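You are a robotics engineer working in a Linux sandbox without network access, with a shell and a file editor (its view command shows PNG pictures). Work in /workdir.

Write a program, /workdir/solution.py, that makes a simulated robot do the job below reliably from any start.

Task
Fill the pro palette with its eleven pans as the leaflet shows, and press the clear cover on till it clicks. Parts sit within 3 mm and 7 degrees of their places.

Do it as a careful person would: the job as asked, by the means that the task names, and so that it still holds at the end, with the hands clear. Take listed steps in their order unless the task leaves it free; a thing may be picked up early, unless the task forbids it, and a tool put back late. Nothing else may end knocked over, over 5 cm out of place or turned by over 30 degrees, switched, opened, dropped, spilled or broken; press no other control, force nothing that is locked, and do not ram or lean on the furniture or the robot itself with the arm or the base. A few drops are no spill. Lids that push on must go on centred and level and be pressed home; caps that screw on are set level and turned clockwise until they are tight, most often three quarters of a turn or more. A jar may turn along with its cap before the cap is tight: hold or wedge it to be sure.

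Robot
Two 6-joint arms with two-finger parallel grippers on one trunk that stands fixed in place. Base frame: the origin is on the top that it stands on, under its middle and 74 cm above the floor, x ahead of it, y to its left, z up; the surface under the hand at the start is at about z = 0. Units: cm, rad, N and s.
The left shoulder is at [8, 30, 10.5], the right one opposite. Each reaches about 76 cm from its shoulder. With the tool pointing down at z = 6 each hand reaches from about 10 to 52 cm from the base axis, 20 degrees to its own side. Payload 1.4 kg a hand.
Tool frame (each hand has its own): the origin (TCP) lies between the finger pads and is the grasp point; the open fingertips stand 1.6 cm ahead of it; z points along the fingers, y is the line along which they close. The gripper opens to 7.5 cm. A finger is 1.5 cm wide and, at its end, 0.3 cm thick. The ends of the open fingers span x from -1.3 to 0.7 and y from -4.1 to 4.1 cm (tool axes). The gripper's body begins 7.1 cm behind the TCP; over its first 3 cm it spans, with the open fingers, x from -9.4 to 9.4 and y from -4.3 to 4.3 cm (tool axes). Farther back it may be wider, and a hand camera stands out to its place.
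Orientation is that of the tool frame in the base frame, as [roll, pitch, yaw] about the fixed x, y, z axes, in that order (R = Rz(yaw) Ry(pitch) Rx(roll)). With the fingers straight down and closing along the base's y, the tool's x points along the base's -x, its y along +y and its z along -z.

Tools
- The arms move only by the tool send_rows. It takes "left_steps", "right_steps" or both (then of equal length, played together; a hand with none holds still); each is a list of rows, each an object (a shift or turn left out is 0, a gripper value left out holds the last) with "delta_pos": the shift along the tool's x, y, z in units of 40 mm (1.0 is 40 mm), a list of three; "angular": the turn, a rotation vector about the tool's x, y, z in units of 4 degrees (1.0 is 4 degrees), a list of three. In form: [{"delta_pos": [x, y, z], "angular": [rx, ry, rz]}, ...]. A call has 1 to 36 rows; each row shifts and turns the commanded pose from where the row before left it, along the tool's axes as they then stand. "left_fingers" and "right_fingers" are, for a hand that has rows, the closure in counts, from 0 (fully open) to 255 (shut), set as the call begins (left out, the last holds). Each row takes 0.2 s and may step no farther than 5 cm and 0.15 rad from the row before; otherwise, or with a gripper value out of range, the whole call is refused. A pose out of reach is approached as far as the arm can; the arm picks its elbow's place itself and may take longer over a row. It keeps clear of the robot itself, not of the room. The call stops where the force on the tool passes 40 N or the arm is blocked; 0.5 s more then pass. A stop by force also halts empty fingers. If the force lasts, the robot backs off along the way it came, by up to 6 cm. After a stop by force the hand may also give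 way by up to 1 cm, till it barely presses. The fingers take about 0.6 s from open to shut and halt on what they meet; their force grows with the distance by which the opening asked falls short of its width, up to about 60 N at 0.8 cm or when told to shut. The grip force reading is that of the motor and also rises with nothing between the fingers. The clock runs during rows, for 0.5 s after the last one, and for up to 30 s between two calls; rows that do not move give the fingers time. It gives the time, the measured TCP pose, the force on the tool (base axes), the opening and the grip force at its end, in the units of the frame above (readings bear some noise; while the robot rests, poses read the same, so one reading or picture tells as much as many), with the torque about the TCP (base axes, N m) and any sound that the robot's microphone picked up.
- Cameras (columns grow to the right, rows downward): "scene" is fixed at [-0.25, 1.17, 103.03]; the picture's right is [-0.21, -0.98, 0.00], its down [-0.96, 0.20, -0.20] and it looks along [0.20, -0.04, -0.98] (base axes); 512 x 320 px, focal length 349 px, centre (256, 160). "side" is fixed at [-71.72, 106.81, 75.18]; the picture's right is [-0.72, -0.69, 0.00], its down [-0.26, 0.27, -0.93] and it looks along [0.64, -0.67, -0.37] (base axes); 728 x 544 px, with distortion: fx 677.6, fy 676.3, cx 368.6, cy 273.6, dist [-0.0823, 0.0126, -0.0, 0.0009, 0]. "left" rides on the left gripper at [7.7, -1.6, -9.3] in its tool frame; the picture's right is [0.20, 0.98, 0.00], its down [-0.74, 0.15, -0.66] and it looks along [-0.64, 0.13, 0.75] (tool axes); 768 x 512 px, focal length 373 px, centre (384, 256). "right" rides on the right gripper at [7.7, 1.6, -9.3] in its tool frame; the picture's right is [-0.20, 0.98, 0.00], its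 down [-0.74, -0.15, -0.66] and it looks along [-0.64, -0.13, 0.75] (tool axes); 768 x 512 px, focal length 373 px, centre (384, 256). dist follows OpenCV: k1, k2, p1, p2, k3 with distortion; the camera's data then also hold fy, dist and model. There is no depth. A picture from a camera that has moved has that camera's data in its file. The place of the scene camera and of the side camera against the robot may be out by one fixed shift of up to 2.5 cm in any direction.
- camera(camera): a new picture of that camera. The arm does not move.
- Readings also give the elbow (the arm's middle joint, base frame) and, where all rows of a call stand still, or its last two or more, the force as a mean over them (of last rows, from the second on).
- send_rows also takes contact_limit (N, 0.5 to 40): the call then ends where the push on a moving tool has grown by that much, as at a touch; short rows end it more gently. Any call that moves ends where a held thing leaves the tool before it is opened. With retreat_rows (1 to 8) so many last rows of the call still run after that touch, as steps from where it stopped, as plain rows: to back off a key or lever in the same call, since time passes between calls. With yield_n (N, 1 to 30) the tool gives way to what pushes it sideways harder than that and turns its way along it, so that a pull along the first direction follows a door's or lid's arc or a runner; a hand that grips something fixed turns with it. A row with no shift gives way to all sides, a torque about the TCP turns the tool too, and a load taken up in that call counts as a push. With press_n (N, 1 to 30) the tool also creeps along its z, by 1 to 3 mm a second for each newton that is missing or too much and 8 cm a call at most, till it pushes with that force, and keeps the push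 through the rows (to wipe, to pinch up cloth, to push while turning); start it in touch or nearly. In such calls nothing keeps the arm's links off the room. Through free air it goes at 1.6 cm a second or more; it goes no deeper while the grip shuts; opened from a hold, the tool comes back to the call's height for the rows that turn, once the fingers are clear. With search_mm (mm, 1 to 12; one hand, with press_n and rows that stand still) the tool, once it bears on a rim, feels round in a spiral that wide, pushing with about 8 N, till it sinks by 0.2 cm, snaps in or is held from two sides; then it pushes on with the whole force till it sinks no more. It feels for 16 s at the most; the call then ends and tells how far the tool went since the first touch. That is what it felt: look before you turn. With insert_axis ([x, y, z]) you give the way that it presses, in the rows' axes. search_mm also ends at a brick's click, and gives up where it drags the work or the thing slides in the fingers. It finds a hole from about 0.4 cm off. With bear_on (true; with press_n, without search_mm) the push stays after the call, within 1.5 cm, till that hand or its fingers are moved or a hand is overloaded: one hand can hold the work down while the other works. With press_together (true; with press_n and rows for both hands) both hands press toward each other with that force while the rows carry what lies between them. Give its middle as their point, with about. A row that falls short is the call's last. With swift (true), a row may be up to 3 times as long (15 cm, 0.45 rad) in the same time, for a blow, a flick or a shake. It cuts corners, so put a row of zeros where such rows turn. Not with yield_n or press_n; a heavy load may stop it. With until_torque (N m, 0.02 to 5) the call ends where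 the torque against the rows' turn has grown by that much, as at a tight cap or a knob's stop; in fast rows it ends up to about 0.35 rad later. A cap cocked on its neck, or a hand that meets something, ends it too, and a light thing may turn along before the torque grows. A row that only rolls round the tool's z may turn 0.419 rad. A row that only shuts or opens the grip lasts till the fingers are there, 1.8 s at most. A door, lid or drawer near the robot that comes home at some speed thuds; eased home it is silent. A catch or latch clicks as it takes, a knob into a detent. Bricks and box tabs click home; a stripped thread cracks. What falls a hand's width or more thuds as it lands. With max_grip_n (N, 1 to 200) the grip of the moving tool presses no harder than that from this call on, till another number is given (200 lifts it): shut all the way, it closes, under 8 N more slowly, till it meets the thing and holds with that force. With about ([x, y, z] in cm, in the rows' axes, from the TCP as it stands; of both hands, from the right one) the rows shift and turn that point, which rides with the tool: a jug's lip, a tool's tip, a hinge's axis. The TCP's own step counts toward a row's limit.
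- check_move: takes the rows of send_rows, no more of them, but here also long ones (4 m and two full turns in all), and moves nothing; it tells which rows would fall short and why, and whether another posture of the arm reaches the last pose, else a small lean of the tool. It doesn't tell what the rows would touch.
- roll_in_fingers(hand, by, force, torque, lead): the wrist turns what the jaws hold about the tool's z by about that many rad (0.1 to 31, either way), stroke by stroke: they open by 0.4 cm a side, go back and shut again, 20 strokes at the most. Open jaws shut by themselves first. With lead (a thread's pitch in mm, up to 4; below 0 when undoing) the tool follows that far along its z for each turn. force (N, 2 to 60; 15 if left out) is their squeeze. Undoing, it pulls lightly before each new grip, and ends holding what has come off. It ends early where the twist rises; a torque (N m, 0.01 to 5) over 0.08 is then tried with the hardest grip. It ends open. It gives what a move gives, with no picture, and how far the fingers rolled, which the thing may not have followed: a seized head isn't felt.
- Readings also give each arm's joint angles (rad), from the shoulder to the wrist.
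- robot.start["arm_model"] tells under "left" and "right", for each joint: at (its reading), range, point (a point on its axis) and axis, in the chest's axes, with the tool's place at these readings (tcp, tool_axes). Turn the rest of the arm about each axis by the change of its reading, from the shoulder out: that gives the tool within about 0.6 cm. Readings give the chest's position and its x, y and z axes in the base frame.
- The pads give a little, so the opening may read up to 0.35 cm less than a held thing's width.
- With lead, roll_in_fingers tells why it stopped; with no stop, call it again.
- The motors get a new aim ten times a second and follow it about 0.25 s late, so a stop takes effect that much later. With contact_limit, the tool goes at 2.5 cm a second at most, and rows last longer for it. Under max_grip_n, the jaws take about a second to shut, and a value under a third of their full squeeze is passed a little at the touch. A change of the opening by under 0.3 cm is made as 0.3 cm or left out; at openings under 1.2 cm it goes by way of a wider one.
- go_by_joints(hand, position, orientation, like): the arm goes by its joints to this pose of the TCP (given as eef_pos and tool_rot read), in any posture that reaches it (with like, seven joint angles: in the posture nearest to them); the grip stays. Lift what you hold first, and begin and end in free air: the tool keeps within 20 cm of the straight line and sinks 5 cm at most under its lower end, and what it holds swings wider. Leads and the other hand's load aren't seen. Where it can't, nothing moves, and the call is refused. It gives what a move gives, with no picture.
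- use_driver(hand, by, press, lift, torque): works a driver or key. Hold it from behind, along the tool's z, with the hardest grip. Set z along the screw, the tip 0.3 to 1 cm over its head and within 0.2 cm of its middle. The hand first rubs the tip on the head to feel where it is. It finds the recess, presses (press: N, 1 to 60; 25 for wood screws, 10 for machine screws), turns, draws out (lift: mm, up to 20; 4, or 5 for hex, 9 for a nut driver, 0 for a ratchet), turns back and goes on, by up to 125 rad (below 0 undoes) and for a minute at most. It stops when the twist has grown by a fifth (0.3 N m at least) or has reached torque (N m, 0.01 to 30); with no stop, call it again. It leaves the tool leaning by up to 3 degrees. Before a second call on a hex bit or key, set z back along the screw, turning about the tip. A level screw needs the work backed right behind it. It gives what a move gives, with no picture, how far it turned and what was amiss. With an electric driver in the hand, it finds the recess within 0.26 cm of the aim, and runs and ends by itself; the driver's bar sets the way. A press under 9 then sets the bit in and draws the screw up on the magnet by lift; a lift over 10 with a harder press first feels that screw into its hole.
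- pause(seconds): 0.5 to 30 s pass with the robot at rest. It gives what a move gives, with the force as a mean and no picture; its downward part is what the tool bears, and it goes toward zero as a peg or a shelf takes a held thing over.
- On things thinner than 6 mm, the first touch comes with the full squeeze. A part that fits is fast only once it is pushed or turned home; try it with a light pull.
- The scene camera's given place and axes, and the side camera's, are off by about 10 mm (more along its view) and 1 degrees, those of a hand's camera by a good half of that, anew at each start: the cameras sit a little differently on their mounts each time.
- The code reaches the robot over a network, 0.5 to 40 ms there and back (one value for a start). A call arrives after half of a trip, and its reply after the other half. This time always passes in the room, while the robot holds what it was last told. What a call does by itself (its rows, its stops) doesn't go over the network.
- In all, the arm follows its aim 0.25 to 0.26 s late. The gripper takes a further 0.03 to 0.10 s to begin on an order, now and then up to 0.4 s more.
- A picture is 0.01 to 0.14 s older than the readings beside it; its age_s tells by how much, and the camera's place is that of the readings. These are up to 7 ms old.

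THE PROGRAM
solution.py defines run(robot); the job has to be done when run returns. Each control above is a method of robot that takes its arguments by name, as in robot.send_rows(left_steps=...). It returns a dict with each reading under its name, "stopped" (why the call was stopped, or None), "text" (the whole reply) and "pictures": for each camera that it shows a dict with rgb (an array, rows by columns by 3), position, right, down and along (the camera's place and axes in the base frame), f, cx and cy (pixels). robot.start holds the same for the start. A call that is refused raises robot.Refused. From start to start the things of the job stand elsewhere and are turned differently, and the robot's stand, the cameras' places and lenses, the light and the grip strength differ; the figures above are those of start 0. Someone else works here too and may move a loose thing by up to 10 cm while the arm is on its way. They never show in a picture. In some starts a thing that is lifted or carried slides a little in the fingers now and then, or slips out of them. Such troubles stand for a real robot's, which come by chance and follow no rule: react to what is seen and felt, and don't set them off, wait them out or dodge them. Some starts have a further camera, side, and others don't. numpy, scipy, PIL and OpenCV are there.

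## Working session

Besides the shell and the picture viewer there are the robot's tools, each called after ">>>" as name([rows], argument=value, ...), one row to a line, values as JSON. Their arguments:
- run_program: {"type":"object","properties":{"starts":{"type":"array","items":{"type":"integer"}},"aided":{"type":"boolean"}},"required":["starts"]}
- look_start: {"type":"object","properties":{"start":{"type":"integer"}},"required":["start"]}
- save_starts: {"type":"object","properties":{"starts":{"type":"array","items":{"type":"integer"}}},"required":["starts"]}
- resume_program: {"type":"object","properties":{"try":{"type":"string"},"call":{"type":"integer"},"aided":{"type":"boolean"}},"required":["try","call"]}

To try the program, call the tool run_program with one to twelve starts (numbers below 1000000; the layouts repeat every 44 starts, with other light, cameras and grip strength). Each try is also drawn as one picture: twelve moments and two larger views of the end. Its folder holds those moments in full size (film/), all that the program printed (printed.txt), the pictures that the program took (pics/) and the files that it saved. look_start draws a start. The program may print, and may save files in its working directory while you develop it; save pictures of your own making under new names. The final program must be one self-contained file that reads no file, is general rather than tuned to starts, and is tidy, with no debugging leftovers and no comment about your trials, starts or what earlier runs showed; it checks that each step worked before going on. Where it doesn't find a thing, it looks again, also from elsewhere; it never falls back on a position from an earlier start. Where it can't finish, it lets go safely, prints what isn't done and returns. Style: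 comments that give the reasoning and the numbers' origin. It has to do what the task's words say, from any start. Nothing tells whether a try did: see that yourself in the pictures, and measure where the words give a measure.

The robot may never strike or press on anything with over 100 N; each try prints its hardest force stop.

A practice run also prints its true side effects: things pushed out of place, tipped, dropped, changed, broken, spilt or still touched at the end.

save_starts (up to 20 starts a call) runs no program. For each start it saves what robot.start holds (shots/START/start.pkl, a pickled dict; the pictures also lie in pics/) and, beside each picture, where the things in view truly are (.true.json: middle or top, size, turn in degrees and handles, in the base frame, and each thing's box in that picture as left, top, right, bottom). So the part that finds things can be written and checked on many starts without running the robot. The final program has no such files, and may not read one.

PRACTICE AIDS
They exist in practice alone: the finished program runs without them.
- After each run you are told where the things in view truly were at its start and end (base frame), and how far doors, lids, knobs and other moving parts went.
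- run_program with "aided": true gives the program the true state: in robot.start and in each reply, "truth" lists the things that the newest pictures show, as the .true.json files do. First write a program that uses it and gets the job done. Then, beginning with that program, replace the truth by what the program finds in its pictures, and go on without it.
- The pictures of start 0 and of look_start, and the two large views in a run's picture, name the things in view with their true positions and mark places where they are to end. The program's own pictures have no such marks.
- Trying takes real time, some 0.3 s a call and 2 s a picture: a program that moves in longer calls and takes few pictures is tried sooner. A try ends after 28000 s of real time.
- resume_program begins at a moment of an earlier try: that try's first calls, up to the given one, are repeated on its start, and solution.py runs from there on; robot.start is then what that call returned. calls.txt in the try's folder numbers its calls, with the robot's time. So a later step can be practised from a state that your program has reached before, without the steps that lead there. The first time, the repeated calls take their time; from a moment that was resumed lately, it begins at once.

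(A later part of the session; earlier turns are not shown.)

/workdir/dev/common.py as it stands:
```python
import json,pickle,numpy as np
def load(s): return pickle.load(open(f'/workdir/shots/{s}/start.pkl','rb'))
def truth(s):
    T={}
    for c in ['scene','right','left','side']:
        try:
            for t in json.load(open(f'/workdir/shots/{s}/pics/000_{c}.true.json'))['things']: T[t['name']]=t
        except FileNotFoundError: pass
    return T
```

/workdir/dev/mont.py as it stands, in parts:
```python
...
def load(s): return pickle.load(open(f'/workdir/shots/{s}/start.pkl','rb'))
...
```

View /workdir/runs/004_start0/pics/004_right.png

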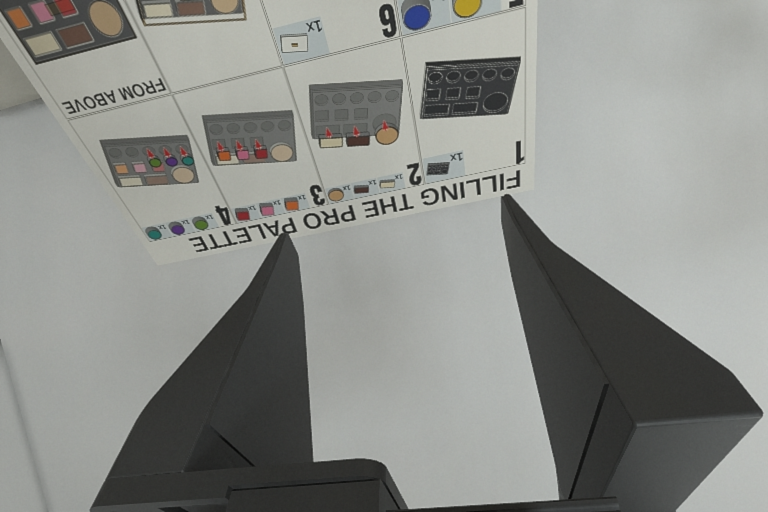

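View /workdir/runs/004_start0/pics/007_right.png

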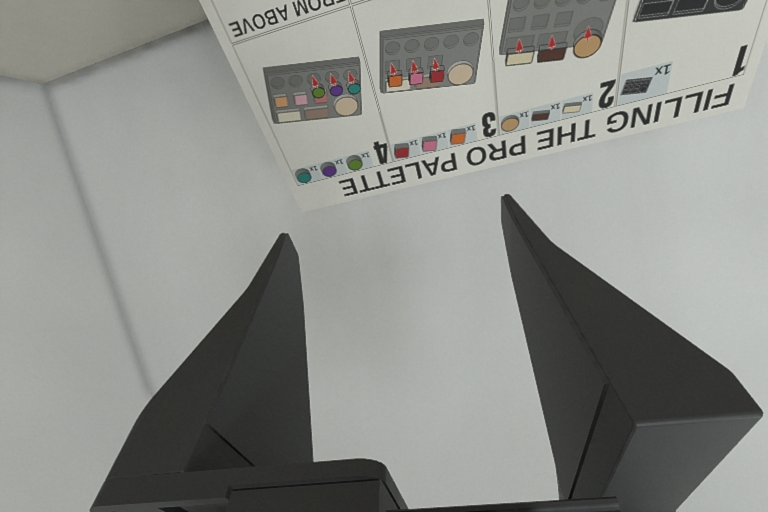

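View /workdir/runs/004_start0/pics/014_right.png

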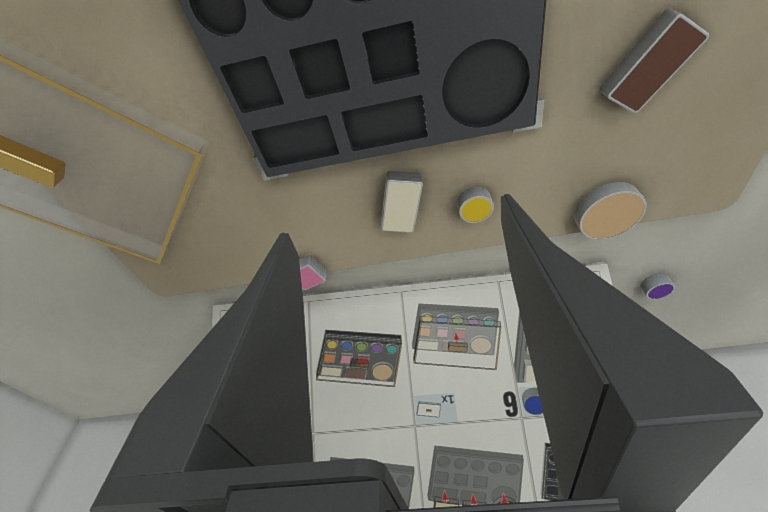

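View /workdir/runs/004_start0/pics/016_right.png

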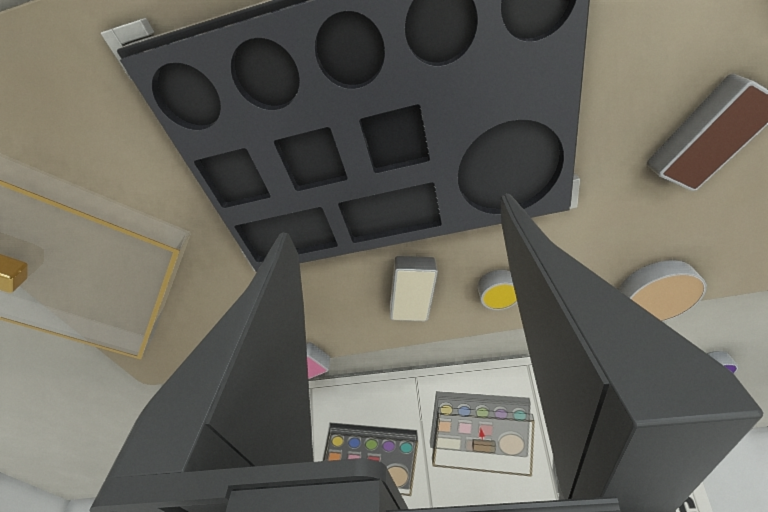

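View /workdir/runs/004_start0/pics/023_right.png

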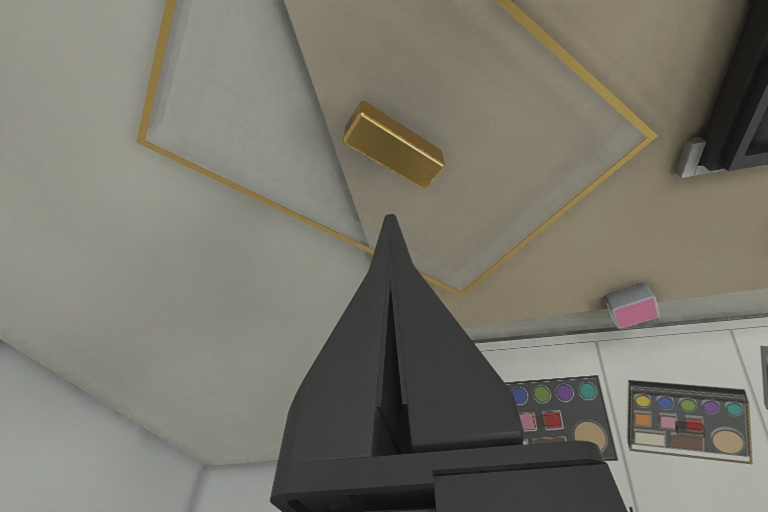

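```bash
cd /workdir; python3 - <<'E'
import pickle
L=pickle.load(open('runs/004_start0/log.pkl','rb'))
print(L[0].keys())
print(L[11]['taken'] if 'taken' in L[11] else None)
print(L[11]['text'])
for t in L[11]['truth']['things'] if isinstance(L[11]['truth'],dict) else L[11]['truth']: print(t)
print({k:v for k,v in L[11]['pictures']['right'].items() if k!='rgb'})
print(L[10]['truth'])
E
cat > solution.py <<'E'
import numpy as np, pickle
from scipy.spatial.transform import Rotation as Rot
def pose(r,h):
    return np.array(r[h+'_eef_pos']), Rot.from_euler('xyz',r[h+'_tool_rot']).as_matrix()
def down(yaw=0,pitch=0):
    return Rot.from_euler('z',yaw,degrees=True).as_matrix()@Rot.from_euler('y',-pitch,degrees=True).as_matrix()@np.diag([-1.,1,-1])
def rows(p0,R0,p1,R1,step=3.0,ang=0.12):
    rv=Rot.from_matrix(R0.T@R1).as_rotvec()
    n=int(max(1,np.ceil(np.linalg.norm(p1-p0)/step),np.ceil(np.linalg.norm(rv)/ang)))
    out=[];R=R0
    for i in range(n):
        out.append({'delta_pos':list(R.T@(p1-p0)/n/4),'angular':list(np.degrees(rv)/n/4)})
        R=R@Rot.from_rotvec(rv/n).as_matrix()
    return out
def run(robot):
    r=robot.start
    log=[]
    cmd={h:pose(r,h) for h in('left','right')}
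    def go(h,p,R,**k):
        nonlocal r
        p0,R0=cmd[h]
        r=robot.send_rows(**{h+'_steps':rows(p0,R0,np.array(p,float),R)},**k)
        cmd[h]=(np.array(p,float),R)
        p1,R1=pose(r,h)
        print(h,p,'err',(p1-p).round(2),np.degrees(Rot.from_matrix(R1@R.T).as_rotvec()).round(2),r['stopped'],r[h+'_joint angles'],r['clock'])
        q=robot.camera(camera=h)
        log.append((h,cmd[h],r,q))
    go('right',[38,-10,20],down(0,25))
    go('right',[40,-20,20],down(0,25))
    go('right',[40,-33,20],down(0,25))
    go('right',[46,-10,20],down(0,45))
    go('right',[46,-20,20],down(0,45))
    go('right',[46,-33,20],down(0,45))
    go('right',[44,-10,12],down(0,35))
    go('right',[44,-22,12],down(0,35))
    go('right',[44,-34,12],down(0,35))
    go('right',[33,-20,14],down(0,0))
    go('right',[30,-20,10],down(0,-15))
    go('right',[30,-20,8],down(0,15))
    go('right',[26,-12,8],down(60,0))
    go('right',[26,-26,8],down(-80,0))
    go('right',[24,-20,6],down(0,30))
    go('right',[22,-20,6],down(0,45))
    go('right',[30,-45,9],down(0,30))
    go('right',[30,-45,9],down(-46,0))
    go('right',[30,-45,9],down(44,0))
    go('right',[22,-42,7],down(0,35))
    pickle.dump(log,open('log.pkl','wb'))
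E
```

```text
dict_keys(['stopped', 'text', 'clock', 'left_eef_pos', 'left_tool_rot', 'left_ft_force', 'left_torque', 'left_finger_gap', 'left_grip_force', 'left_joint angles', 'left_elbow', 'right_eef_pos', 'right_tool_rot', 'right_ft_force', 'right_torque', 'right_finger_gap', 'right_grip_force', 'right_joint angles', 'right_elbow', "right joints allow a turn about the tool's z of", 'chest position', 'chest axes', 'truth', 'pictures'])

taken
{'name': 'face powder pan', 'centre': [42.9, -3.7, 1.5], 'size': [5.2, 5.2, 1.4], 'yaw': 77.0, 'tilt': 0, 'foot_top_z': [0.8, 2.2]}
{'name': 'contour pan', 'centre': [30.9, -3.7, 1.5], 'size': [5.2, 2.8, 1.4], 'yaw': 144.0, 'tilt': 0, 'foot_top_z': [0.8, 2.2]}
{'name': 'highlighter pan', 'centre': [38.2, -20.9, 1.5], 'size': [5.2, 2.8, 1.4], 'yaw': -17.0, 'tilt': 0, 'foot_top_z': [0.8, 2.2]}
{'name': 'red lip pan', 'centre': [15.5, 11.1, 0.7], 'size': [2.8, 2.8, 1.4], 'yaw': -119.0, 'tilt': 0, 'foot_top_z': [0.0, 1.4]}
{'name': 'pink lip pan', 'centre': [44.6, -31.3, 1.5], 'size': [2.8, 2.8, 1.4], 'yaw': -70.0, 'tilt': 0, 'foot_top_z': [0.8, 2.2]}
{'name': 'orange lip pan', 'centre': [23.5, -0.8, 1.5], 'size': [2.8, 2.8, 1.4], 'yaw': -67.0, 'tilt': 0, 'foot_top_z': [0.8, 2.2]}
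{'name': 'teal shadow pan', 'centre': [36.6, 16.5, 0.7], 'size': [2.8, 2.8, 1.4], 'yaw': 113.0, 'tilt': 0, 'foot_top_z': [0.0, 1.4]}
{'name': 'purple shadow pan', 'centre': [55.7, 4.2, 0.7], 'size': [2.8, 2.8, 1.4], 'yaw': -41.0, 'tilt': 0, 'foot_top_z': [0.0, 1.4]}
{'name': 'green shadow pan', 'centre': [21.3, 5.7, 1.5], 'size': [2.8, 2.8, 1.4], 'yaw': 70.0, 'tilt': 0, 'foot_top_z': [0.8, 2.2]}
{'name': 'blue shadow pan', 'centre': [27.4, 13.9, 0.7], 'size': [2.8, 2.8, 1.4], 'yaw': 90.0, 'tilt': 0, 'foot_top_z': [0.0, 1.4]}
{'name': 'yellow shadow pan', 'centre': [39.7, -14.9, 1.5], 'size': [2.8, 2.8, 1.4], 'yaw': 11.0, 'tilt': 0, 'foot_top_z': [0.8, 2.2]}
{'name': 'palette cover', 'centre': [27.7, -45.2, 2.5], 'size': [19.6, 13.2, 3.4], 'yaw': -136.0, 'tilt': 0, 'foot_top_z': [0.8, 4.2]}
{'name': 'pro palette', 'centre': [26.6, -20.5, 1.8], 'size': [19.6, 13.2, 2.0], 'yaw': -90.0, 'tilt': 0, 'foot_top_z': [0.8, 2.8]}
{'name': 'beige work board', 'centre': [31.6, -20.5, 0.7], 'size': [56.0, 28.0, 1.4], 'yaw': -90.0, 'tilt': 0, 'foot_top_z': [0.0, 1.4]}
{'name': 'palette leaflet', 'centre': [59.2, -23.4, 13.3], 'size': [42.0, 19.3, 26.5], 'yaw': -93.0, 'tilt': 0, 'foot_top_z': [0.0, 26.5]}
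{'name': 'guide ring', 'centre': [34.6, 22.8, -32.2], 'size': [5.0, 5.0, 2.0], 'yaw': -90.0, 'tilt': 0, 'foot_top_z': [-33.2, -31.2]}
{'position': array([ 19.96, -19.14,  26.69]), 'right': array([ 0.1587,  0.9873, -0.0044]), 'down': array([ 0.7176, -0.1123,  0.6874]), 'along': array([ 0.6781, -0.1123, -0.7263]), 'f': 373.0, 'cx': 384.0, 'cy': 256.0, 'age_s': 0.026}
[{'name': 'face powder pan', 'centre': [42.9, -3.7, 1.5], 'size': [5.2, 5.2, 1.4], 'yaw': 77.0, 'tilt': 0, 'foot_top_z': [0.8, 2.2]}, {'name': 'contour pan', 'centre': [30.9, -3.7, 1.5], 'size': [5.2, 2.8, 1.4], 'yaw': 144.0, 'tilt': 0, 'foot_top_z': [0.8, 2.2]}, {'name': 'highlighter pan', 'centre': [38.2, -20.9, 1.5], 'size': [5.2, 2.8, 1.4], 'yaw': -17.0, 'tilt': 0, 'foot_top_z': [0.8, 2.2]}, {'name': 'red lip pan', 'centre': [15.5, 11.1, 0.7], 'size': [2.8, 2.8, 1.4], 'yaw': -119.0, 'tilt': 0, 'foot_top_z': [0.0, 1.4]}, {'name': 'pink lip pan', 'centre': [44.6, -31.3, 1.5], 'size': [2.8, 2.8, 1.4], 'yaw': -70.0, 'tilt': 0, 'foot_top_z': [0.8, 2.2]}, {'name': 'orange lip pan', 'centre': [23.5, -0.8, 1.5], 'size': [2.8, 2.8, 1.4], 'yaw': -67.0, 'tilt': 0, 'foot_top_z': [0.8, 2.2]}, {'name': 'teal shadow pan', 'centre': [36.6, 16.5, 0.7], 'size': [2.8, 2.8, 1.4], 'yaw': 113.0, 'tilt': 0, 'foot_top_z': [0.0, 1.4]}, {'name': 'purple shadow pan', 'centre': [55.7, 4.2, 0.7], 'size': [2.8, 2.8, 1.4], 'yaw': -41.0, 'tilt': 0, 'foot_top_z': [0.0, 1.4]}, {'name': 'green shadow pan', 'centre': [21.3, 5.7, 1.5], 'size': [2.8, 2.8, 1.4], 'yaw': 70.0, 'tilt': 0, 'foot_top_z': [0.8, 2.2]}, {'name': 'blue shadow pan', 'centre': [27.4, 13.9, 0.7], 'size': [2.8, 2.8, 1.4], 'yaw': 90.0, 'tilt': 0, 'foot_top_z': [0.0, 1.4]}, {'name': 'yellow shadow pan', 'centre': [39.7, -14.9, 1.5], 'size': [2.8, 2.8, 1.4], 'yaw': 11.0, 'tilt':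 0, 'foot_top_z': [0.8, 2.2]}, {'name': 'palette cover', 'centre': [27.7, -45.2, 2.5], 'size': [19.6, 13.2, 3.4], 'yaw': -136.0, 'tilt': 0, 'foot_top_z': [0.8, 4.2]}, {'name': 'pro palette', 'centre': [26.6, -20.5, 1.8], 'size': [19.6, 13.2, 2.0], 'yaw': -90.0, 'tilt': 0, 'foot_top_z': [0.8, 2.8]}, {'name': 'beige work board', 'centre': [31.6, -20.5, 0.7], 'size': [56.0, 28.0, 1.4], 'yaw': -90.0, 'tilt': 0, 'foot_top_z': [0.0, 1.4]}, {'name': 'palette leaflet', 'centre': [59.2, -23.4, 13.3], 'size': [42.0, 19.3, 26.5], 'yaw': -93.0, 'tilt': 0, 'foot_top_z': [0.0, 26.5]}, {'name': 'guide ring', 'centre': [34.6, 22.8, -32.2], 'size': [5.0, 5.0, 2.0], 'yaw': -90.0, 'tilt': 0, 'foot_top_z': [-33.2, -31.2]}]
```

>>> run_program(starts=[0], aided=true)

```text
start 0: the program ran to its end; ended at 39 s after 40 calls; force stops 0; side effects: none; picture: runs/005_start0/film.png
truly, at the start (base frame, cm): face powder pan middle [42.9, -3.7, 1.5], turned 77.0 degrees; contour pan middle [30.9, -3.7, 1.5], turned 144.0 degrees; highlighter pan middle [38.2, -20.9, 1.5], turned -17.0 degrees; red lip pan middle [15.5, 11.1, 0.7], turned -119.0 degrees; pink lip pan middle [44.6, -31.3, 1.5], turned -70.0 degrees; orange lip pan middle [23.5, -0.8, 1.5], turned -67.0 degrees; teal shadow pan middle [36.6, 16.5, 0.7], turned 113.0 degrees; purple shadow pan middle [55.7, 4.2, 0.7], turned -41.0 degrees; green shadow pan middle [21.3, 5.7, 1.5], turned 70.0 degrees; blue shadow pan middle [27.4, 13.9, 0.7], turned 90.0 degrees; yellow shadow pan middle [39.7, -14.9, 1.5], turned 11.0 degrees; palette cover middle [27.7, -45.2, 2.5], turned -136.0 degrees; beige work board middle [31.6, -20.5, 0.7], turned -90.0 degrees; pro palette middle [26.6, -20.5, 1.8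], turned -90.0 degrees; palette leaflet middle [59.2, -23.4, 13.3], turned -93.0 degrees; guide ring middle [34.6, 22.8, -32.2], turned -90.0 degrees
truly, at the end (base frame, cm): face powder pan middle [42.9, -3.7, 1.5], turned 77.0 degrees; contour pan middle [30.9, -3.7, 1.5], turned 144.0 degrees; highlighter pan middle [38.2, -20.9, 1.5], turned -17.0 degrees; red lip pan middle [15.5, 11.1, 0.7], turned -119.0 degrees; pink lip pan middle [44.6, -31.3, 1.5], turned -70.0 degrees; orange lip pan middle [23.5, -0.8, 1.5], turned -67.0 degrees; teal shadow pan middle [36.6, 16.5, 0.7], turned 113.0 degrees; purple shadow pan middle [55.7, 4.2, 0.7], turned -41.0 degrees; green shadow pan middle [21.3, 5.7, 1.5], turned 70.0 degrees; blue shadow pan middle [27.4, 13.9, 0.7], turned 90.0 degrees; yellow shadow pan middle [39.7, -14.9, 1.5], turned 11.0 degrees; palette cover middle [27.7, -45.2, 2.5], turned -136.0 degrees; pro palette middle [26.6, -20.5, 1.8], turned -90.0 degrees; beige work board middle [31.6, -20.5, 0.7], turned -90.0 degrees; palette leaflet middle [59.2, -23.4, 13.3], turned -93.0 degrees; guide ring middle [34.6, 22.8, -32.2], turned -90.0 degrees
right [38, -10, 20] err [-0.71 -0.1  -0.6 ] [-0.21  1.91  1.5 ] None [0.604, 0.244, 0.0, 1.274, 1.283, 1.789, 0.539] 2.2
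right [40, -20, 20] err [-0.02 -0.05 -0.38] [-0.7   0.89 -1.62] None [0.318, 0.143, 0.0, 1.396, 1.21, 1.721, 0.314] 3.5
right [40, -33, 20] err [-0.12 -0.27 -0.34] [-0.33  1.11 -1.85] None [-0.098, 0.075, 0.0, 1.473, 1.176, 1.55, -0.063] 5.1
right [46, -10, 20] err [-0.81 -0.15 -0.5 ] [-0.55  1.67  1.71] None [0.567, 0.197, 0.0, 1.454, 0.812, 1.936, 0.403] 7.3
right [46, -20, 20] err [ 0.03 -0.1  -0.41] [-0.34  0.89 -1.75] None [0.312, 0.045, 0.0, 1.639, 0.717, 1.812, 0.246] 8.6
right [46, -33, 20] err [-0.11 -0.19 -0.38] [-0.01  1.   -2.01] None [-0.093, -0.021, 0.0, 1.709, 0.686, 1.531, -0.042] 10.2
right [44, -10, 12] err [-0.2   0.25 -0.04] [ 0.55 -0.29  1.68] None [0.56, 0.248, 0.0, 1.632, 0.71, 1.861, 0.45] 12.5
right [44, -22, 12] err [-0.12 -0.22 -0.21] [-0.54  0.8  -1.79] None [0.248, 0.079, 0.0, 1.834, 0.651, 1.735, 0.227] 13.9
right [44, -34, 12] err [-0.31 -0.24 -0.18] [-0.25  0.8  -1.99] None [-0.124, 0.038, 0.0, 1.881, 0.627, 1.524, -0.077] 15.3
right [33, -20, 14] err [ 0.11 -0.25 -0.18] [-0.07 -1.78  1.41] None [0.309, 0.197, 0.0, 1.552, 1.365, 1.581, 0.284] 17.0
right [30, -20, 10] err [0.46 0.12 0.22] [-0.31 -2.22  0.1 ] None [0.304, 0.328, 0.0, 1.593, 1.435, 1.508, 0.297] 18.2
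right [30, -20, 8] err [-0.7  -0.06 -0.01] [0.02 2.17 0.73] None [0.396, -0.094, 0.0, 2.079, 0.948, 1.655, 0.374] 19.8
right [26, -12, 8] err [-0.08 -0.15 -0.27] [ 0.08 -1.09 -1.59] None [0.778, 0.148, 0.0, 1.854, 1.126, 1.585, -0.241] 22.1
right [26, -26, 8] err [ 0.31 -0.01  0.01] [-0.54 -0.84  1.82] None [-0.007, -0.23, 0.0, 2.206, 1.152, 1.581, 1.358] 26.9
right [24, -20, 6] err [-0.2   0.2   0.02] [ 0.63  0.66 -0.94] None [0.644, -0.518, 0.0, 2.489, 0.747, 1.869, 0.599] 30.2
right [22, -20, 6] err [-0.18  0.59  0.07] [0.25 1.12 1.96] None [0.939, -0.764, 0.0, 2.658, 0.709, 2.143, 0.744] 31.4
right [30, -45, 9] err [-6.27 20.04 -2.03] [ -0.19 -12.92  -2.99] None [0.513, -0.902, 0.0, 2.67, 0.707, 1.943, 0.436] 32.3
right [30, -45, 9] err [-6.61 19.86 -2.92] [ -1.16 -12.83   1.19] None [0.124, -0.459, 0.0, 2.424, 0.956, 1.616, 0.901] 34.5
right [30, -45, 9] err [-6.96 20.23 -2.72] [  0.41 -11.25  -1.94] None [0.445, -0.36, 0.0, 2.356, 0.963, 1.651, -0.297] 37.9
right [22, -42, 7] err [ 0.93 17.39 -0.55] [-16.01  19.55  38.09] None [0.457, -0.415, 0.0, 2.386, 0.941, 1.658, -0.272] 38.8
```

```bash
cd /workdir; python3 - <<'E'
import pickle,cv2,numpy as np
L=pickle.load(open('runs/005_start0/log.pkl','rb'))
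for i in (15,16,19): print(L[i][2]['text'],'\n',{k:v for k,v in L[i][2].items() if not k.startswith(('left','right','chest','truth','text'))},'\n')
ims=[cv2.rotate(L[i][3]['pictures']['right']['rgb'][:,:,::-1],cv2.ROTATE_180) for i in (0,1,2,6,7,8)]
cv2.imwrite('dev/a.png',np.vstack([np.hstack(ims[:2]),np.hstack(ims[2:4]),np.hstack(ims[4:6])]))
ims=[L[i][3]['pictures']['right']['rgb'][:,:,::-1] for i in (9,10,11,12,13,14)]
cv2.imwrite('dev/b.png',np.vstack([np.hstack(ims[:2]),np.hstack(ims[2:4]),np.hstack(ims[4:6])]))
E
cat runs/005_start0/pics/020_right.json; ls runs/005_start0/pics | head -30
```

```text
clock: 31.4
left_eef_pos: [39.79, 29.46, 11.47]
left_tool_rot: [-3.131, -0.012, -3.134]
left_ft_force: [0.2, -0.2, 0.6]
left_torque: [-0.05, -0.03, -0.03]
left_finger_gap: 7.5
left_grip_force: 0.0
left_joint angles: [0.009, 0.44, 0.0, 1.328, 1.384, 1.56, 0.016]
left_elbow: [19.3, 29.9, 34.4]
right_eef_pos: [21.82, -19.41, 6.07]
right_tool_rot: [3.135, 0.766, -3.112]
right_ft_force: [2.1, 0.5, 1.2]
right_torque: [-0.01, 0.02, 0.08]
right_finger_gap: 7.5
right_grip_force: 0.1
right_joint angles: [0.939, -0.764, 0.0, 2.658, 0.709, 2.143, 0.744]
right_elbow: [-3.59, -43.1, 29.5]
right joints allow a turn about the tool's z of: [1.222, -0.349]
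chest position: [-0.01, -0.0, 10.48]
chest axes: [[1.0, 0.0, 0.0], [0.0, 1.0, 0.0], [0.0, 0.0, 1.0]] 
 {'stopped': None, 'clock': 31.4, 'pictures': {}} 

clock: 32.3
left_eef_pos: [39.79, 29.46, 11.47]
left_tool_rot: [-3.131, -0.012, -3.134]
left_ft_force: [-0.7, -0.5, -0.3]
left_torque: [-0.01, 0.04, 0.01]
left_finger_gap: 7.5
left_grip_force: 0.1
left_joint angles: [0.009, 0.44, 0.0, 1.328, 1.384, 1.56, 0.016]
left_elbow: [19.3, 29.9, 34.4]
right_eef_pos: [23.73, -24.96, 6.97]
right_tool_rot: [3.138, 0.749, 3.087]
right_ft_force: [0.1, 3.1, 3.2]
right_torque: [-0.04, 0.04, -0.1]
right_finger_gap: 7.5
right_grip_force: 0.1
right_joint angles: [0.513, -0.902, 0.0, 2.67, 0.707, 1.943, 0.436]
right_elbow: [-10.28, -39.22, 26.88]
right hand out of reach, approached as far as the arm can: row 2 (row 2: the arm would meet the robot's body; short by 0.7 cm and 0.0 rad)
right joints allow a turn about the tool's z of: [1.745, 0.0]
chest position: [-0.01, -0.0, 10.48]
chest axes: [[1.0, 0.0, 0.0], [0.0, 1.0, 0.0], [0.0, 0.0, 1.0]] 
 {'stopped': None, 'clock': 32.3, 'pictures': {}} 

clock: 38.8
left_eef_pos: [39.79, 29.46, 11.47]
left_tool_rot: [-3.131, -0.012, -3.134]
left_ft_force: [-0.4, 0.0, 0.0]
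left_torque: [-0.02, -0.01, 0.02]
left_finger_gap: 7.5
left_grip_force: 0.2
left_joint angles: [0.009, 0.44, 0.0, 1.328, 1.384, 1.56, 0.016]
left_elbow: [19.3, 29.9, 34.4]
right_eef_pos: [22.93, -24.61, 6.45]
right_tool_rot: [-2.995, 0.199, -2.407]
right_ft_force: [3.8, -1.0, 2.2]
right_torque: [0.02, 0.08, 0.08]
right_finger_gap: 7.5
right_grip_force: 0.1
right_joint angles: [0.457, -0.415, 0.0, 2.386, 0.941, 1.658, -0.272]
right_elbow: [-1.81, -33.8, 34.69]
right hand out of reach, approached as far as the arm can: row 2 (row 2: the arm would meet the robot's body; short by 0.9 cm and 0.105 rad)
right joints allow a turn about the tool's z of: [0.0, -1.745]
chest position: [-0.01, -0.0, 10.48]
chest axes: [[1.0, 0.0, 0.0], [0.0, 1.0, 0.0], [0.0, 0.0, 1.0]] 
 {'stopped': None, 'clock': 38.8, 'pictures': {}} 

000_left.json
000_left.png
000_right.json
000_right.png
000_scene.json
000_scene.png
000_side.json
000_side.png
002_right.json
002_right.png
004_right.json
004_right.png
007_right.json
007_right.png
009_right.json
009_right.png
011_right.json
011_right.png
014_right.json
014_right.png
016_right.json
016_right.png
018_right.json
018_right.png
021_right.json
021_right.png
023_right.json
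023_right.png
025_right.json
025_right.pngcat: runs/005_start0/pics/020_right.json: No such file or directory
```

View /workdir/dev/a.png

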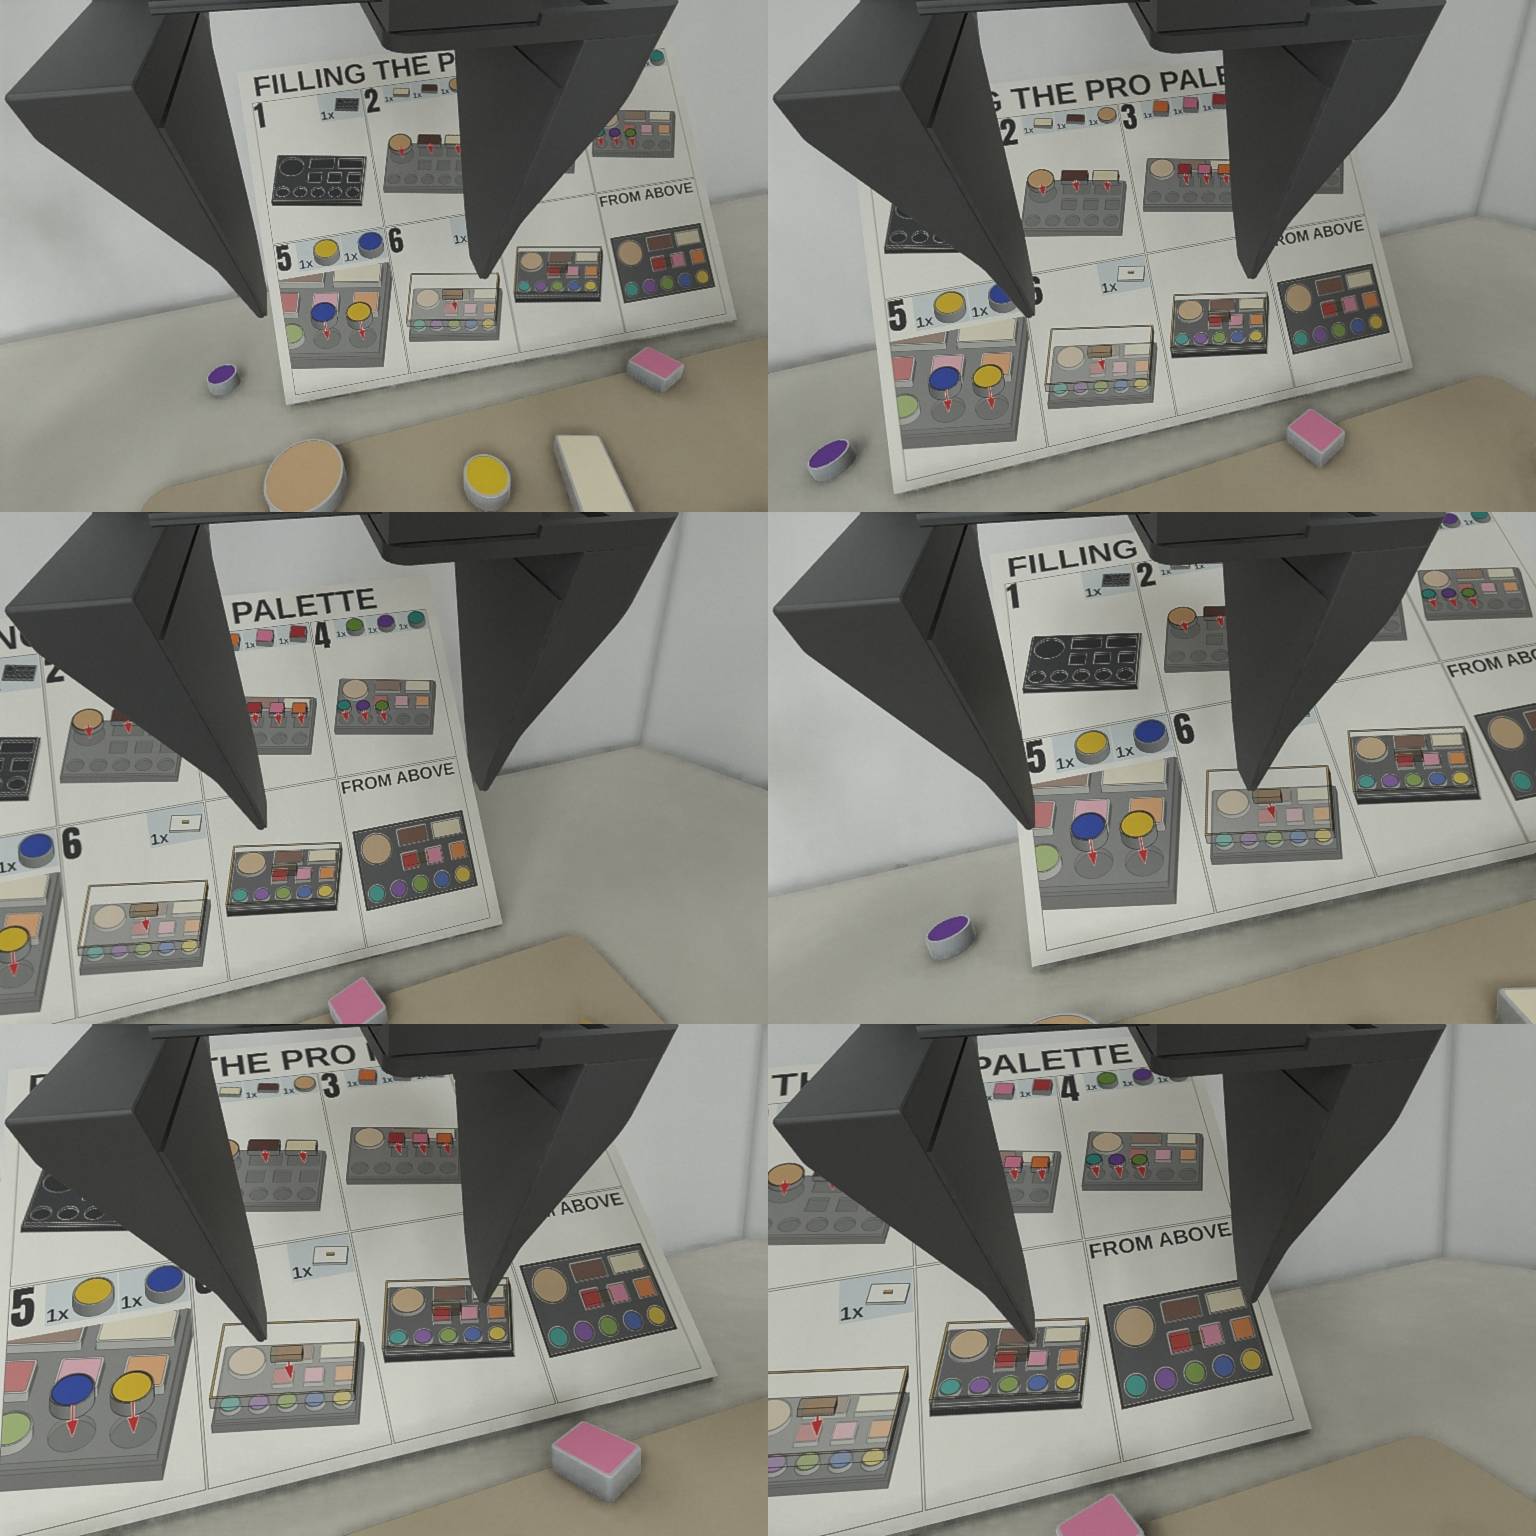

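View /workdir/dev/b.png

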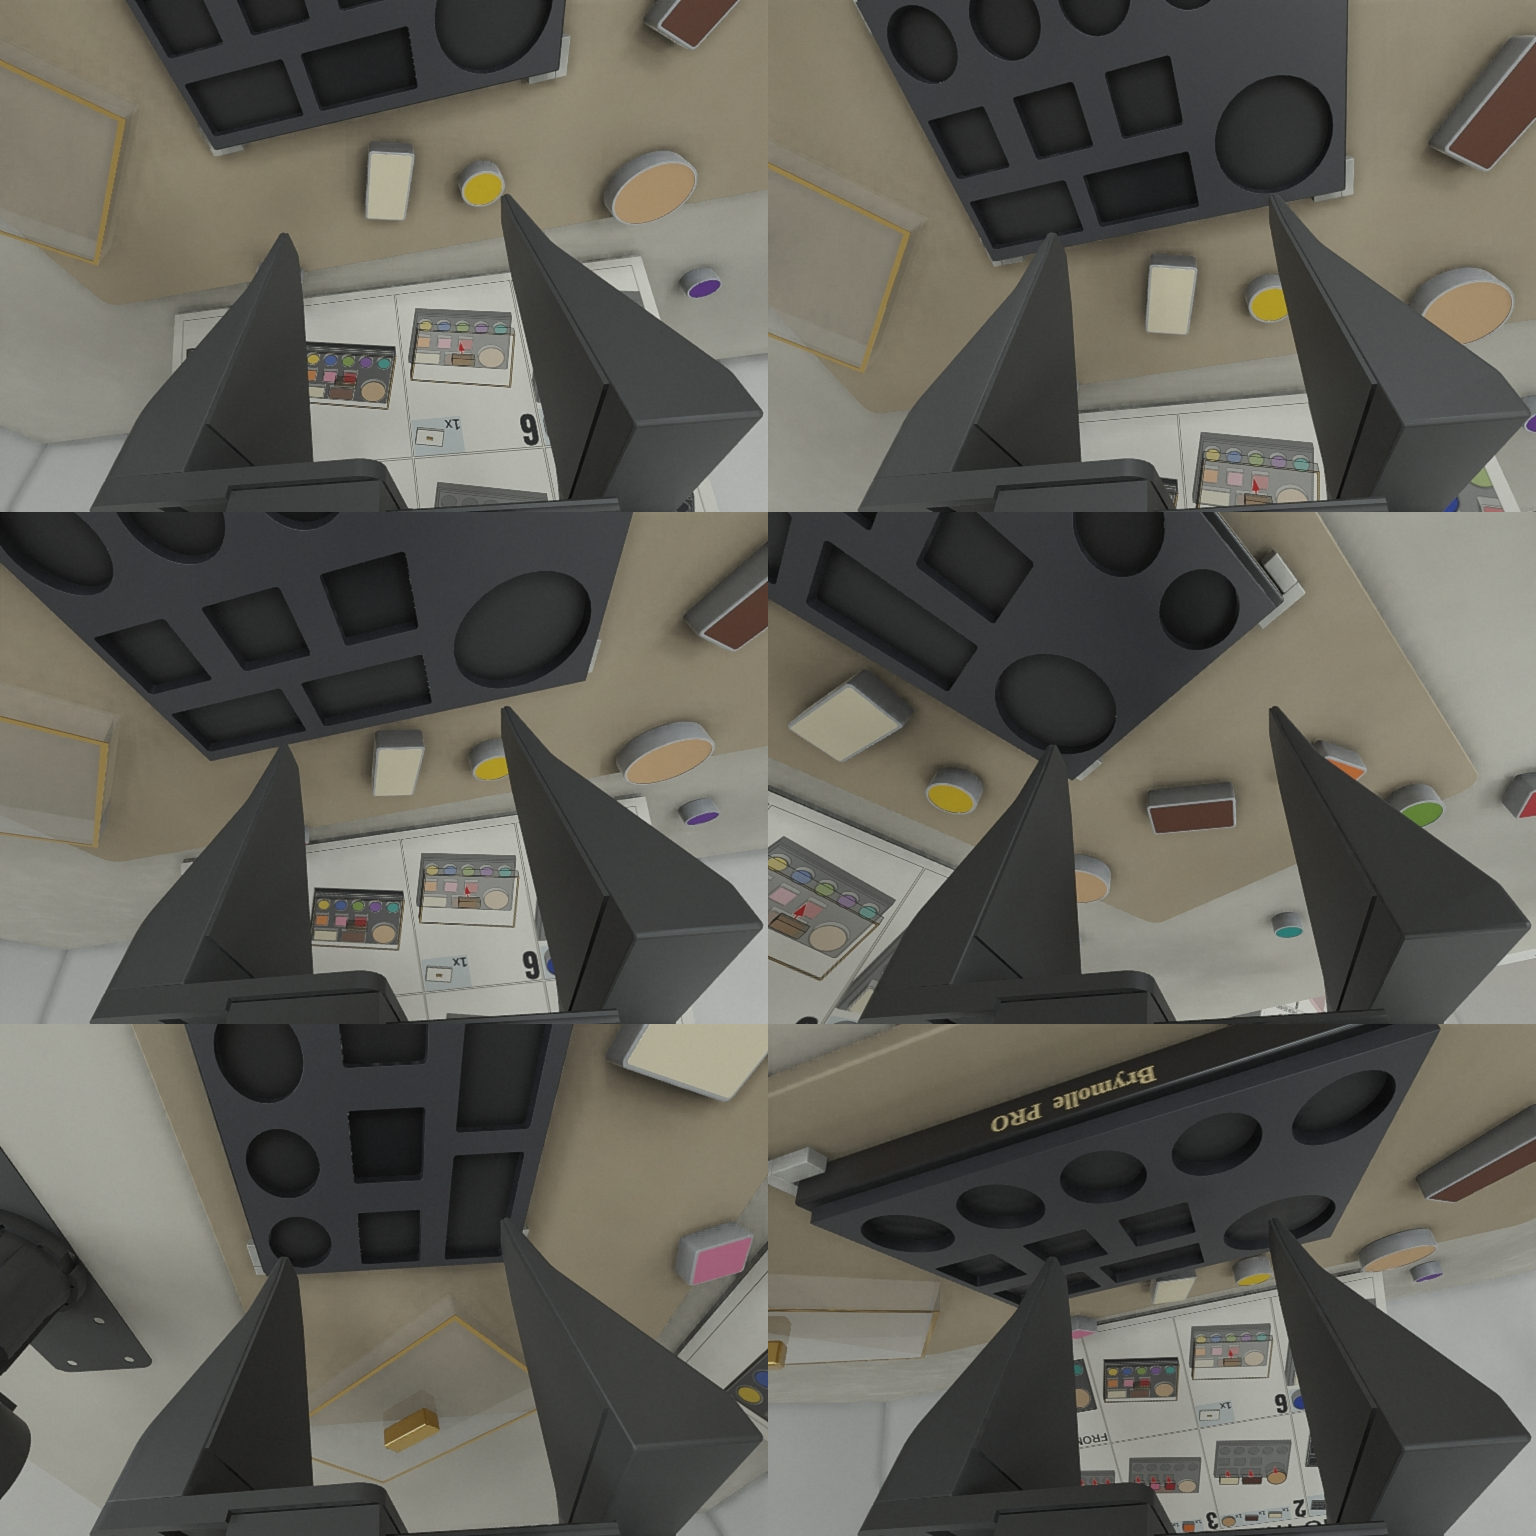

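```bash
cd /workdir/dev; python3 - <<'E'
from common import *
import cv2
from scipy.spatial.transform import Rotation as Rot
S=list(range(48))+[88,89]
for s in S:
    d=load(s);P=d['pictures']
    o=[]
    for h in ('left','right'):
        p=P[h];R=Rot.from_euler('xyz',d[h+'_tool_rot']).as_matrix()
        o+=[p['f'],p['rgb'].shape[:2],(R.T@(p['position']-d[h+'_eef_pos'])).round(2),(R.T@p['along']).round(3),'dist' in p]
    if s<8 or s>44: print(s,*o,d['left_eef_pos'],d['right_eef_pos'])
print([(load(s)['pictures']['scene']['f'],load(s)['pictures']['scene']['rgb'].shape[:2],'dist' in load(s)['pictures']['scene'],tuple(load(s)['pictures']['scene']['position'].round(0).tolist())) for s in S])
print({(load(s)['pictures']['right']['f'],load(s)['pictures']['left']['f']) for s in S})
print([(s,load(s)['left_eef_pos'],load(s)['right_eef_pos']) for s in S if abs(load(s)['left_eef_pos'][0]-39.8)>.5 or abs(load(s)['right_eef_pos'][2]-12)>1])
ims=[]
for s in S[:48]:
    im=cv2.rotate(load(s)['pictures']['right']['rgb'][:,:,::-1],cv2.ROTATE_180)
    im=cv2.resize(im,(384,256),interpolation=cv2.INTER_AREA);cv2.putText(im,str(s),(5,20),0,0.7,(0,0,255),2);ims.append(im)
cv2.imwrite('a.png',np.vstack([np.hstack(ims[i:i+4]) for i in range(0,24,4)]))
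# leaflets rectified from side / scene camera
ims=[]
for s in S[:48]:
    T=truth(s)
    if 'palette leaflet' not in T: continue
    t=T['palette leaflet'];c=np.array(t['centre']);a=np.radians(t['yaw']+90);fw=np.array([np.cos(a),np.sin(a),0]);lf=np.array([-np.sin(a),np.cos(a),0])
    u,v=np.meshgrid(np.linspace(21,-21,252),np.linspace(1,-1,190))
    X=c+u[...,None]*lf+v[...,None]*(fw*9.4+np.array([0,0,13.2]))
    p=load(s)['pictures']['side'];q=(X-p['position'])@np.array([p['right'],p['down'],p['along']]).T
    x=q[...,0]/q[...,2];y=q[...,1]/q[...,2];r2=x*x+y*y;k=1+p['dist'][0]*r2+p['dist'][1]*r2*r2 if 'dist' in p else 1
    im=cv2.remap(p['rgb'][:,:,::-1],(x*k*p['f']+p['cx']).astype('f4'),(y*k*p['f']+p['cy']).astype('f4'),cv2.INTER_CUBIC);cv2.putText(im,str(s),(5,20),0,0.7,(0,0,255),2);ims.append(im)
ims+= [ims[0]*0]*(48-len(ims))
cv2.imwrite('b.png',np.vstack([np.hstack(ims[i:i+6]) for i in range(0,48,6)]))
E
```

```text
0 373.0 (512, 768) [ 7.81 -1.48 -9.35] [-0.642  0.132  0.755] False 373.0 (512, 768) [ 7.73  1.56 -9.31] [-0.642 -0.134  0.755] False [39.78, 29.48, 11.47] [39.79, -29.49, 12.21]
1 373.0 (512, 768) [ 7.87 -1.59 -9.36] [-0.644  0.135  0.753] False 373.0 (512, 768) [ 7.69  1.64 -9.32] [-0.643 -0.133  0.754] False [39.74, 29.38, 11.39] [39.83, -29.5, 12.18]
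2 373.0 (512, 768) [ 7.33 -1.58 -8.74] [-0.644  0.132  0.754] False 373.0 (512, 768) [ 7.71  1.62 -9.32] [-0.644 -0.132  0.753] False [39.73, 29.54, 11.46] [39.72, -29.49, 12.2]
3 373.0 (512, 768) [ 7.79 -1.66 -9.3 ] [-0.642  0.133  0.755] False 373.0 (512, 768) [ 7.7   1.66 -9.3 ] [-0.642 -0.134  0.754] False [39.8, 29.47, 11.46] [39.77, -29.53, 12.27]
4 373.0 (512, 768) [ 7.86 -1.68 -9.36] [-0.643  0.132  0.754] False 373.0 (512, 768) [ 7.74  1.64 -9.33] [-0.644 -0.133  0.754] False [39.74, 29.45, 11.49] [39.78, -29.46, 12.19]
5 373.0 (512, 768) [ 7.83 -1.61 -9.36] [-0.642  0.133  0.755] False 373.0 (512, 768) [ 7.72  1.62 -9.3 ] [-0.643 -0.134  0.754] False [39.77, 29.53, 11.54] [39.76, -29.5, 12.31]
6 373.0 (512, 768) [ 7.79 -1.49 -9.31] [-0.643  0.134  0.754] False 373.0 (512, 768) [ 7.73  1.58 -9.33] [-0.643 -0.133  0.754] False [39.71, 29.38, 11.5] [39.76, -29.45, 12.19]
7 373.0 (512, 768) [ 7.64 -1.52 -9.35] [-0.642  0.132  0.755] False 373.0 (512, 768) [ 7.79  1.59 -9.32] [-0.642 -0.134  0.755] False [39.77, 29.39, 11.41] [39.76, -29.52, 12.17]
45 373.0 (512, 768) [ 7.83 -1.68 -9.34] [-0.643  0.133  0.754] False 373.0 (512, 768) [ 7.73  1.63 -9.33] [-0.643 -0.135  0.754] False [39.75, 29.38, 11.39] [39.84, -29.48, 12.18]
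46 373.0 (512, 768) [ 7.81 -1.51 -9.33] [-0.643  0.133  0.754] False 373.0 (512, 768) [ 7.7   1.58 -9.33] [-0.644 -0.134  0.753] False [39.73, 29.5, 11.47] [39.74, -29.47, 12.21]
47 373.0 (512, 768) [ 7.73 -1.48 -9.35] [-0.642  0.134  0.754] False 373.0 (512, 768) [ 7.76  1.58 -9.31] [-0.642 -0.134  0.755] False [39.79, 29.45, 11.46] [39.77, -29.53, 12.25]
88 373.0 (512, 768) [ 7.82 -1.71 -9.38] [-0.644  0.135  0.753] False 373.0 (512, 768) [ 7.72  1.64 -9.3 ] [-0.645 -0.133  0.753] False [39.76, 29.48, 11.44] [39.79, -29.49, 12.23]
89 373.0 (512, 768) [ 7.73 -1.73 -9.32] [-0.644  0.135  0.753] False 373.0 (512, 768) [ 7.74  1.62 -9.32] [-0.643 -0.134  0.754] False [39.73, 29.36, 11.42] [39.84, -29.48, 12.18]
[(349.4, (320, 512), False, (-0.0, 1.0, 103.0)), (439.6, (320, 512), False, (-8.0, -13.0, 100.0)), (313.3, (320, 512), False, (-8.0, -2.0, 103.0)), (304.9, (320, 512), False, (6.0, -4.0, 112.0)), (439.6, (320, 512), False, (-6.0, 28.0, 134.0)), (312.5, (320, 512), False, (6.0, 11.0, 101.0)), (437.2, (320, 512), False, (-4.0, -2.0, 102.0)), (375.1, (320, 512), False, (4.0, -15.0, 107.0)), (439.4, (320, 512), False, (-13.0, -3.0, 105.0)), (439.6, (320, 512), False, (-14.0, -27.0, 127.0)), (409.7, (320, 512), False, (-9.0, 1.0, 93.0)), (388.2, (320, 512), False, (3.0, -42.0, 102.0)), (413.3, (320, 512), False, (3.0, -8.0, 107.0)), (368.7, (320, 512), False, (21.0, 14.0, 102.0)), (363.1, (320, 512), False, (6.0, -25.0, 103.0)), (439.6, (320, 512), False, (2.0, 8.0, 103.0)), (438.6, (320, 512), False, (3.0, 11.0, 100.0)), (205.1, (320, 512), False, (-8.0, -5.0, 60.0)), (439.6, (320, 512), False, (9.0, -8.0, 144.0)), (349.3, (320, 512), False, (10.0, -7.0, 97.0)), (337.6, (320, 512), False, (2.0, 7.0, 103.0)), (400.1, (320, 512), False, (18.0, 18.0, 105.0)), (330.0, (320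, 512), False, (-2.0, 2.0, 103.0)), (439.6, (320, 512), False, (-4.0, -1.0, 137.0)), (391.5, (320, 512), False, (-10.0, 10.0, 106.0)), (361.7, (320, 512), False, (7.0, -40.0, 104.0)), (383.5, (320, 512), False, (-10.0, 4.0, 104.0)), (401.9, (320, 512), False, (-7.0, -8.0, 106.0)), (357.7, (320, 512), False, (26.0, -13.0, 111.0)), (381.1, (320, 512), False, (7.0, -27.0, 108.0)), (295.4, (320, 512), False, (1.0, 0.0, 106.0)), (356.5, (320, 512), False, (38.0, 2.0, 106.0)), (439.6, (320, 512), False, (2.0, -21.0, 109.0)), (396.6, (320, 512), False, (-2.0, -1.0, 100.0)), (439.6, (320, 512), False, (-6.0, -7.0, 98.0)), (439.6, (320, 512), False, (-7.0, -5.0, 102.0)), (325.9, (320, 512), False, (32.0, -28.0, 101.0)), (439.6, (320, 512), False, (-1.0, -23.0, 109.0)), (439.6, (320, 512), False, (-1.0, -19.0, 104.0)), (439.6, (320, 512), False, (4.0, -11.0, 102.0)), (386.3, (320, 512), False, (-2.0, 9.0, 99.0)), (420.1, (320, 512), False, (-2.0, -9.0, 107.0)), (368.4, (320, 512), False, (11.0, 9.0, 102.0)), (439.6, (320, 512), False, (-9.0, -32.0, 141.0)), (439.6, (320, 512), False, (-6.0, -19.0, 139.0)), (439.6, (320, 512), False, (-18.0, -6.0, 134.0)), (439.6, (320, 512), False, (-25.0, 7.0, 134.0)), (408.3, (320, 512), False, (13.0, -2.0, 147.0)), (439.6, (320, 512), False, (-4.0, -12.0, 139.0)), (439.6, (320, 512), False, (-2.0, 1.0, 101.0))]
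{(373.0, 373.0)}
[(27, [18.57, 62.86, 10.96], [39.84, -29.56, 12.2])]
```

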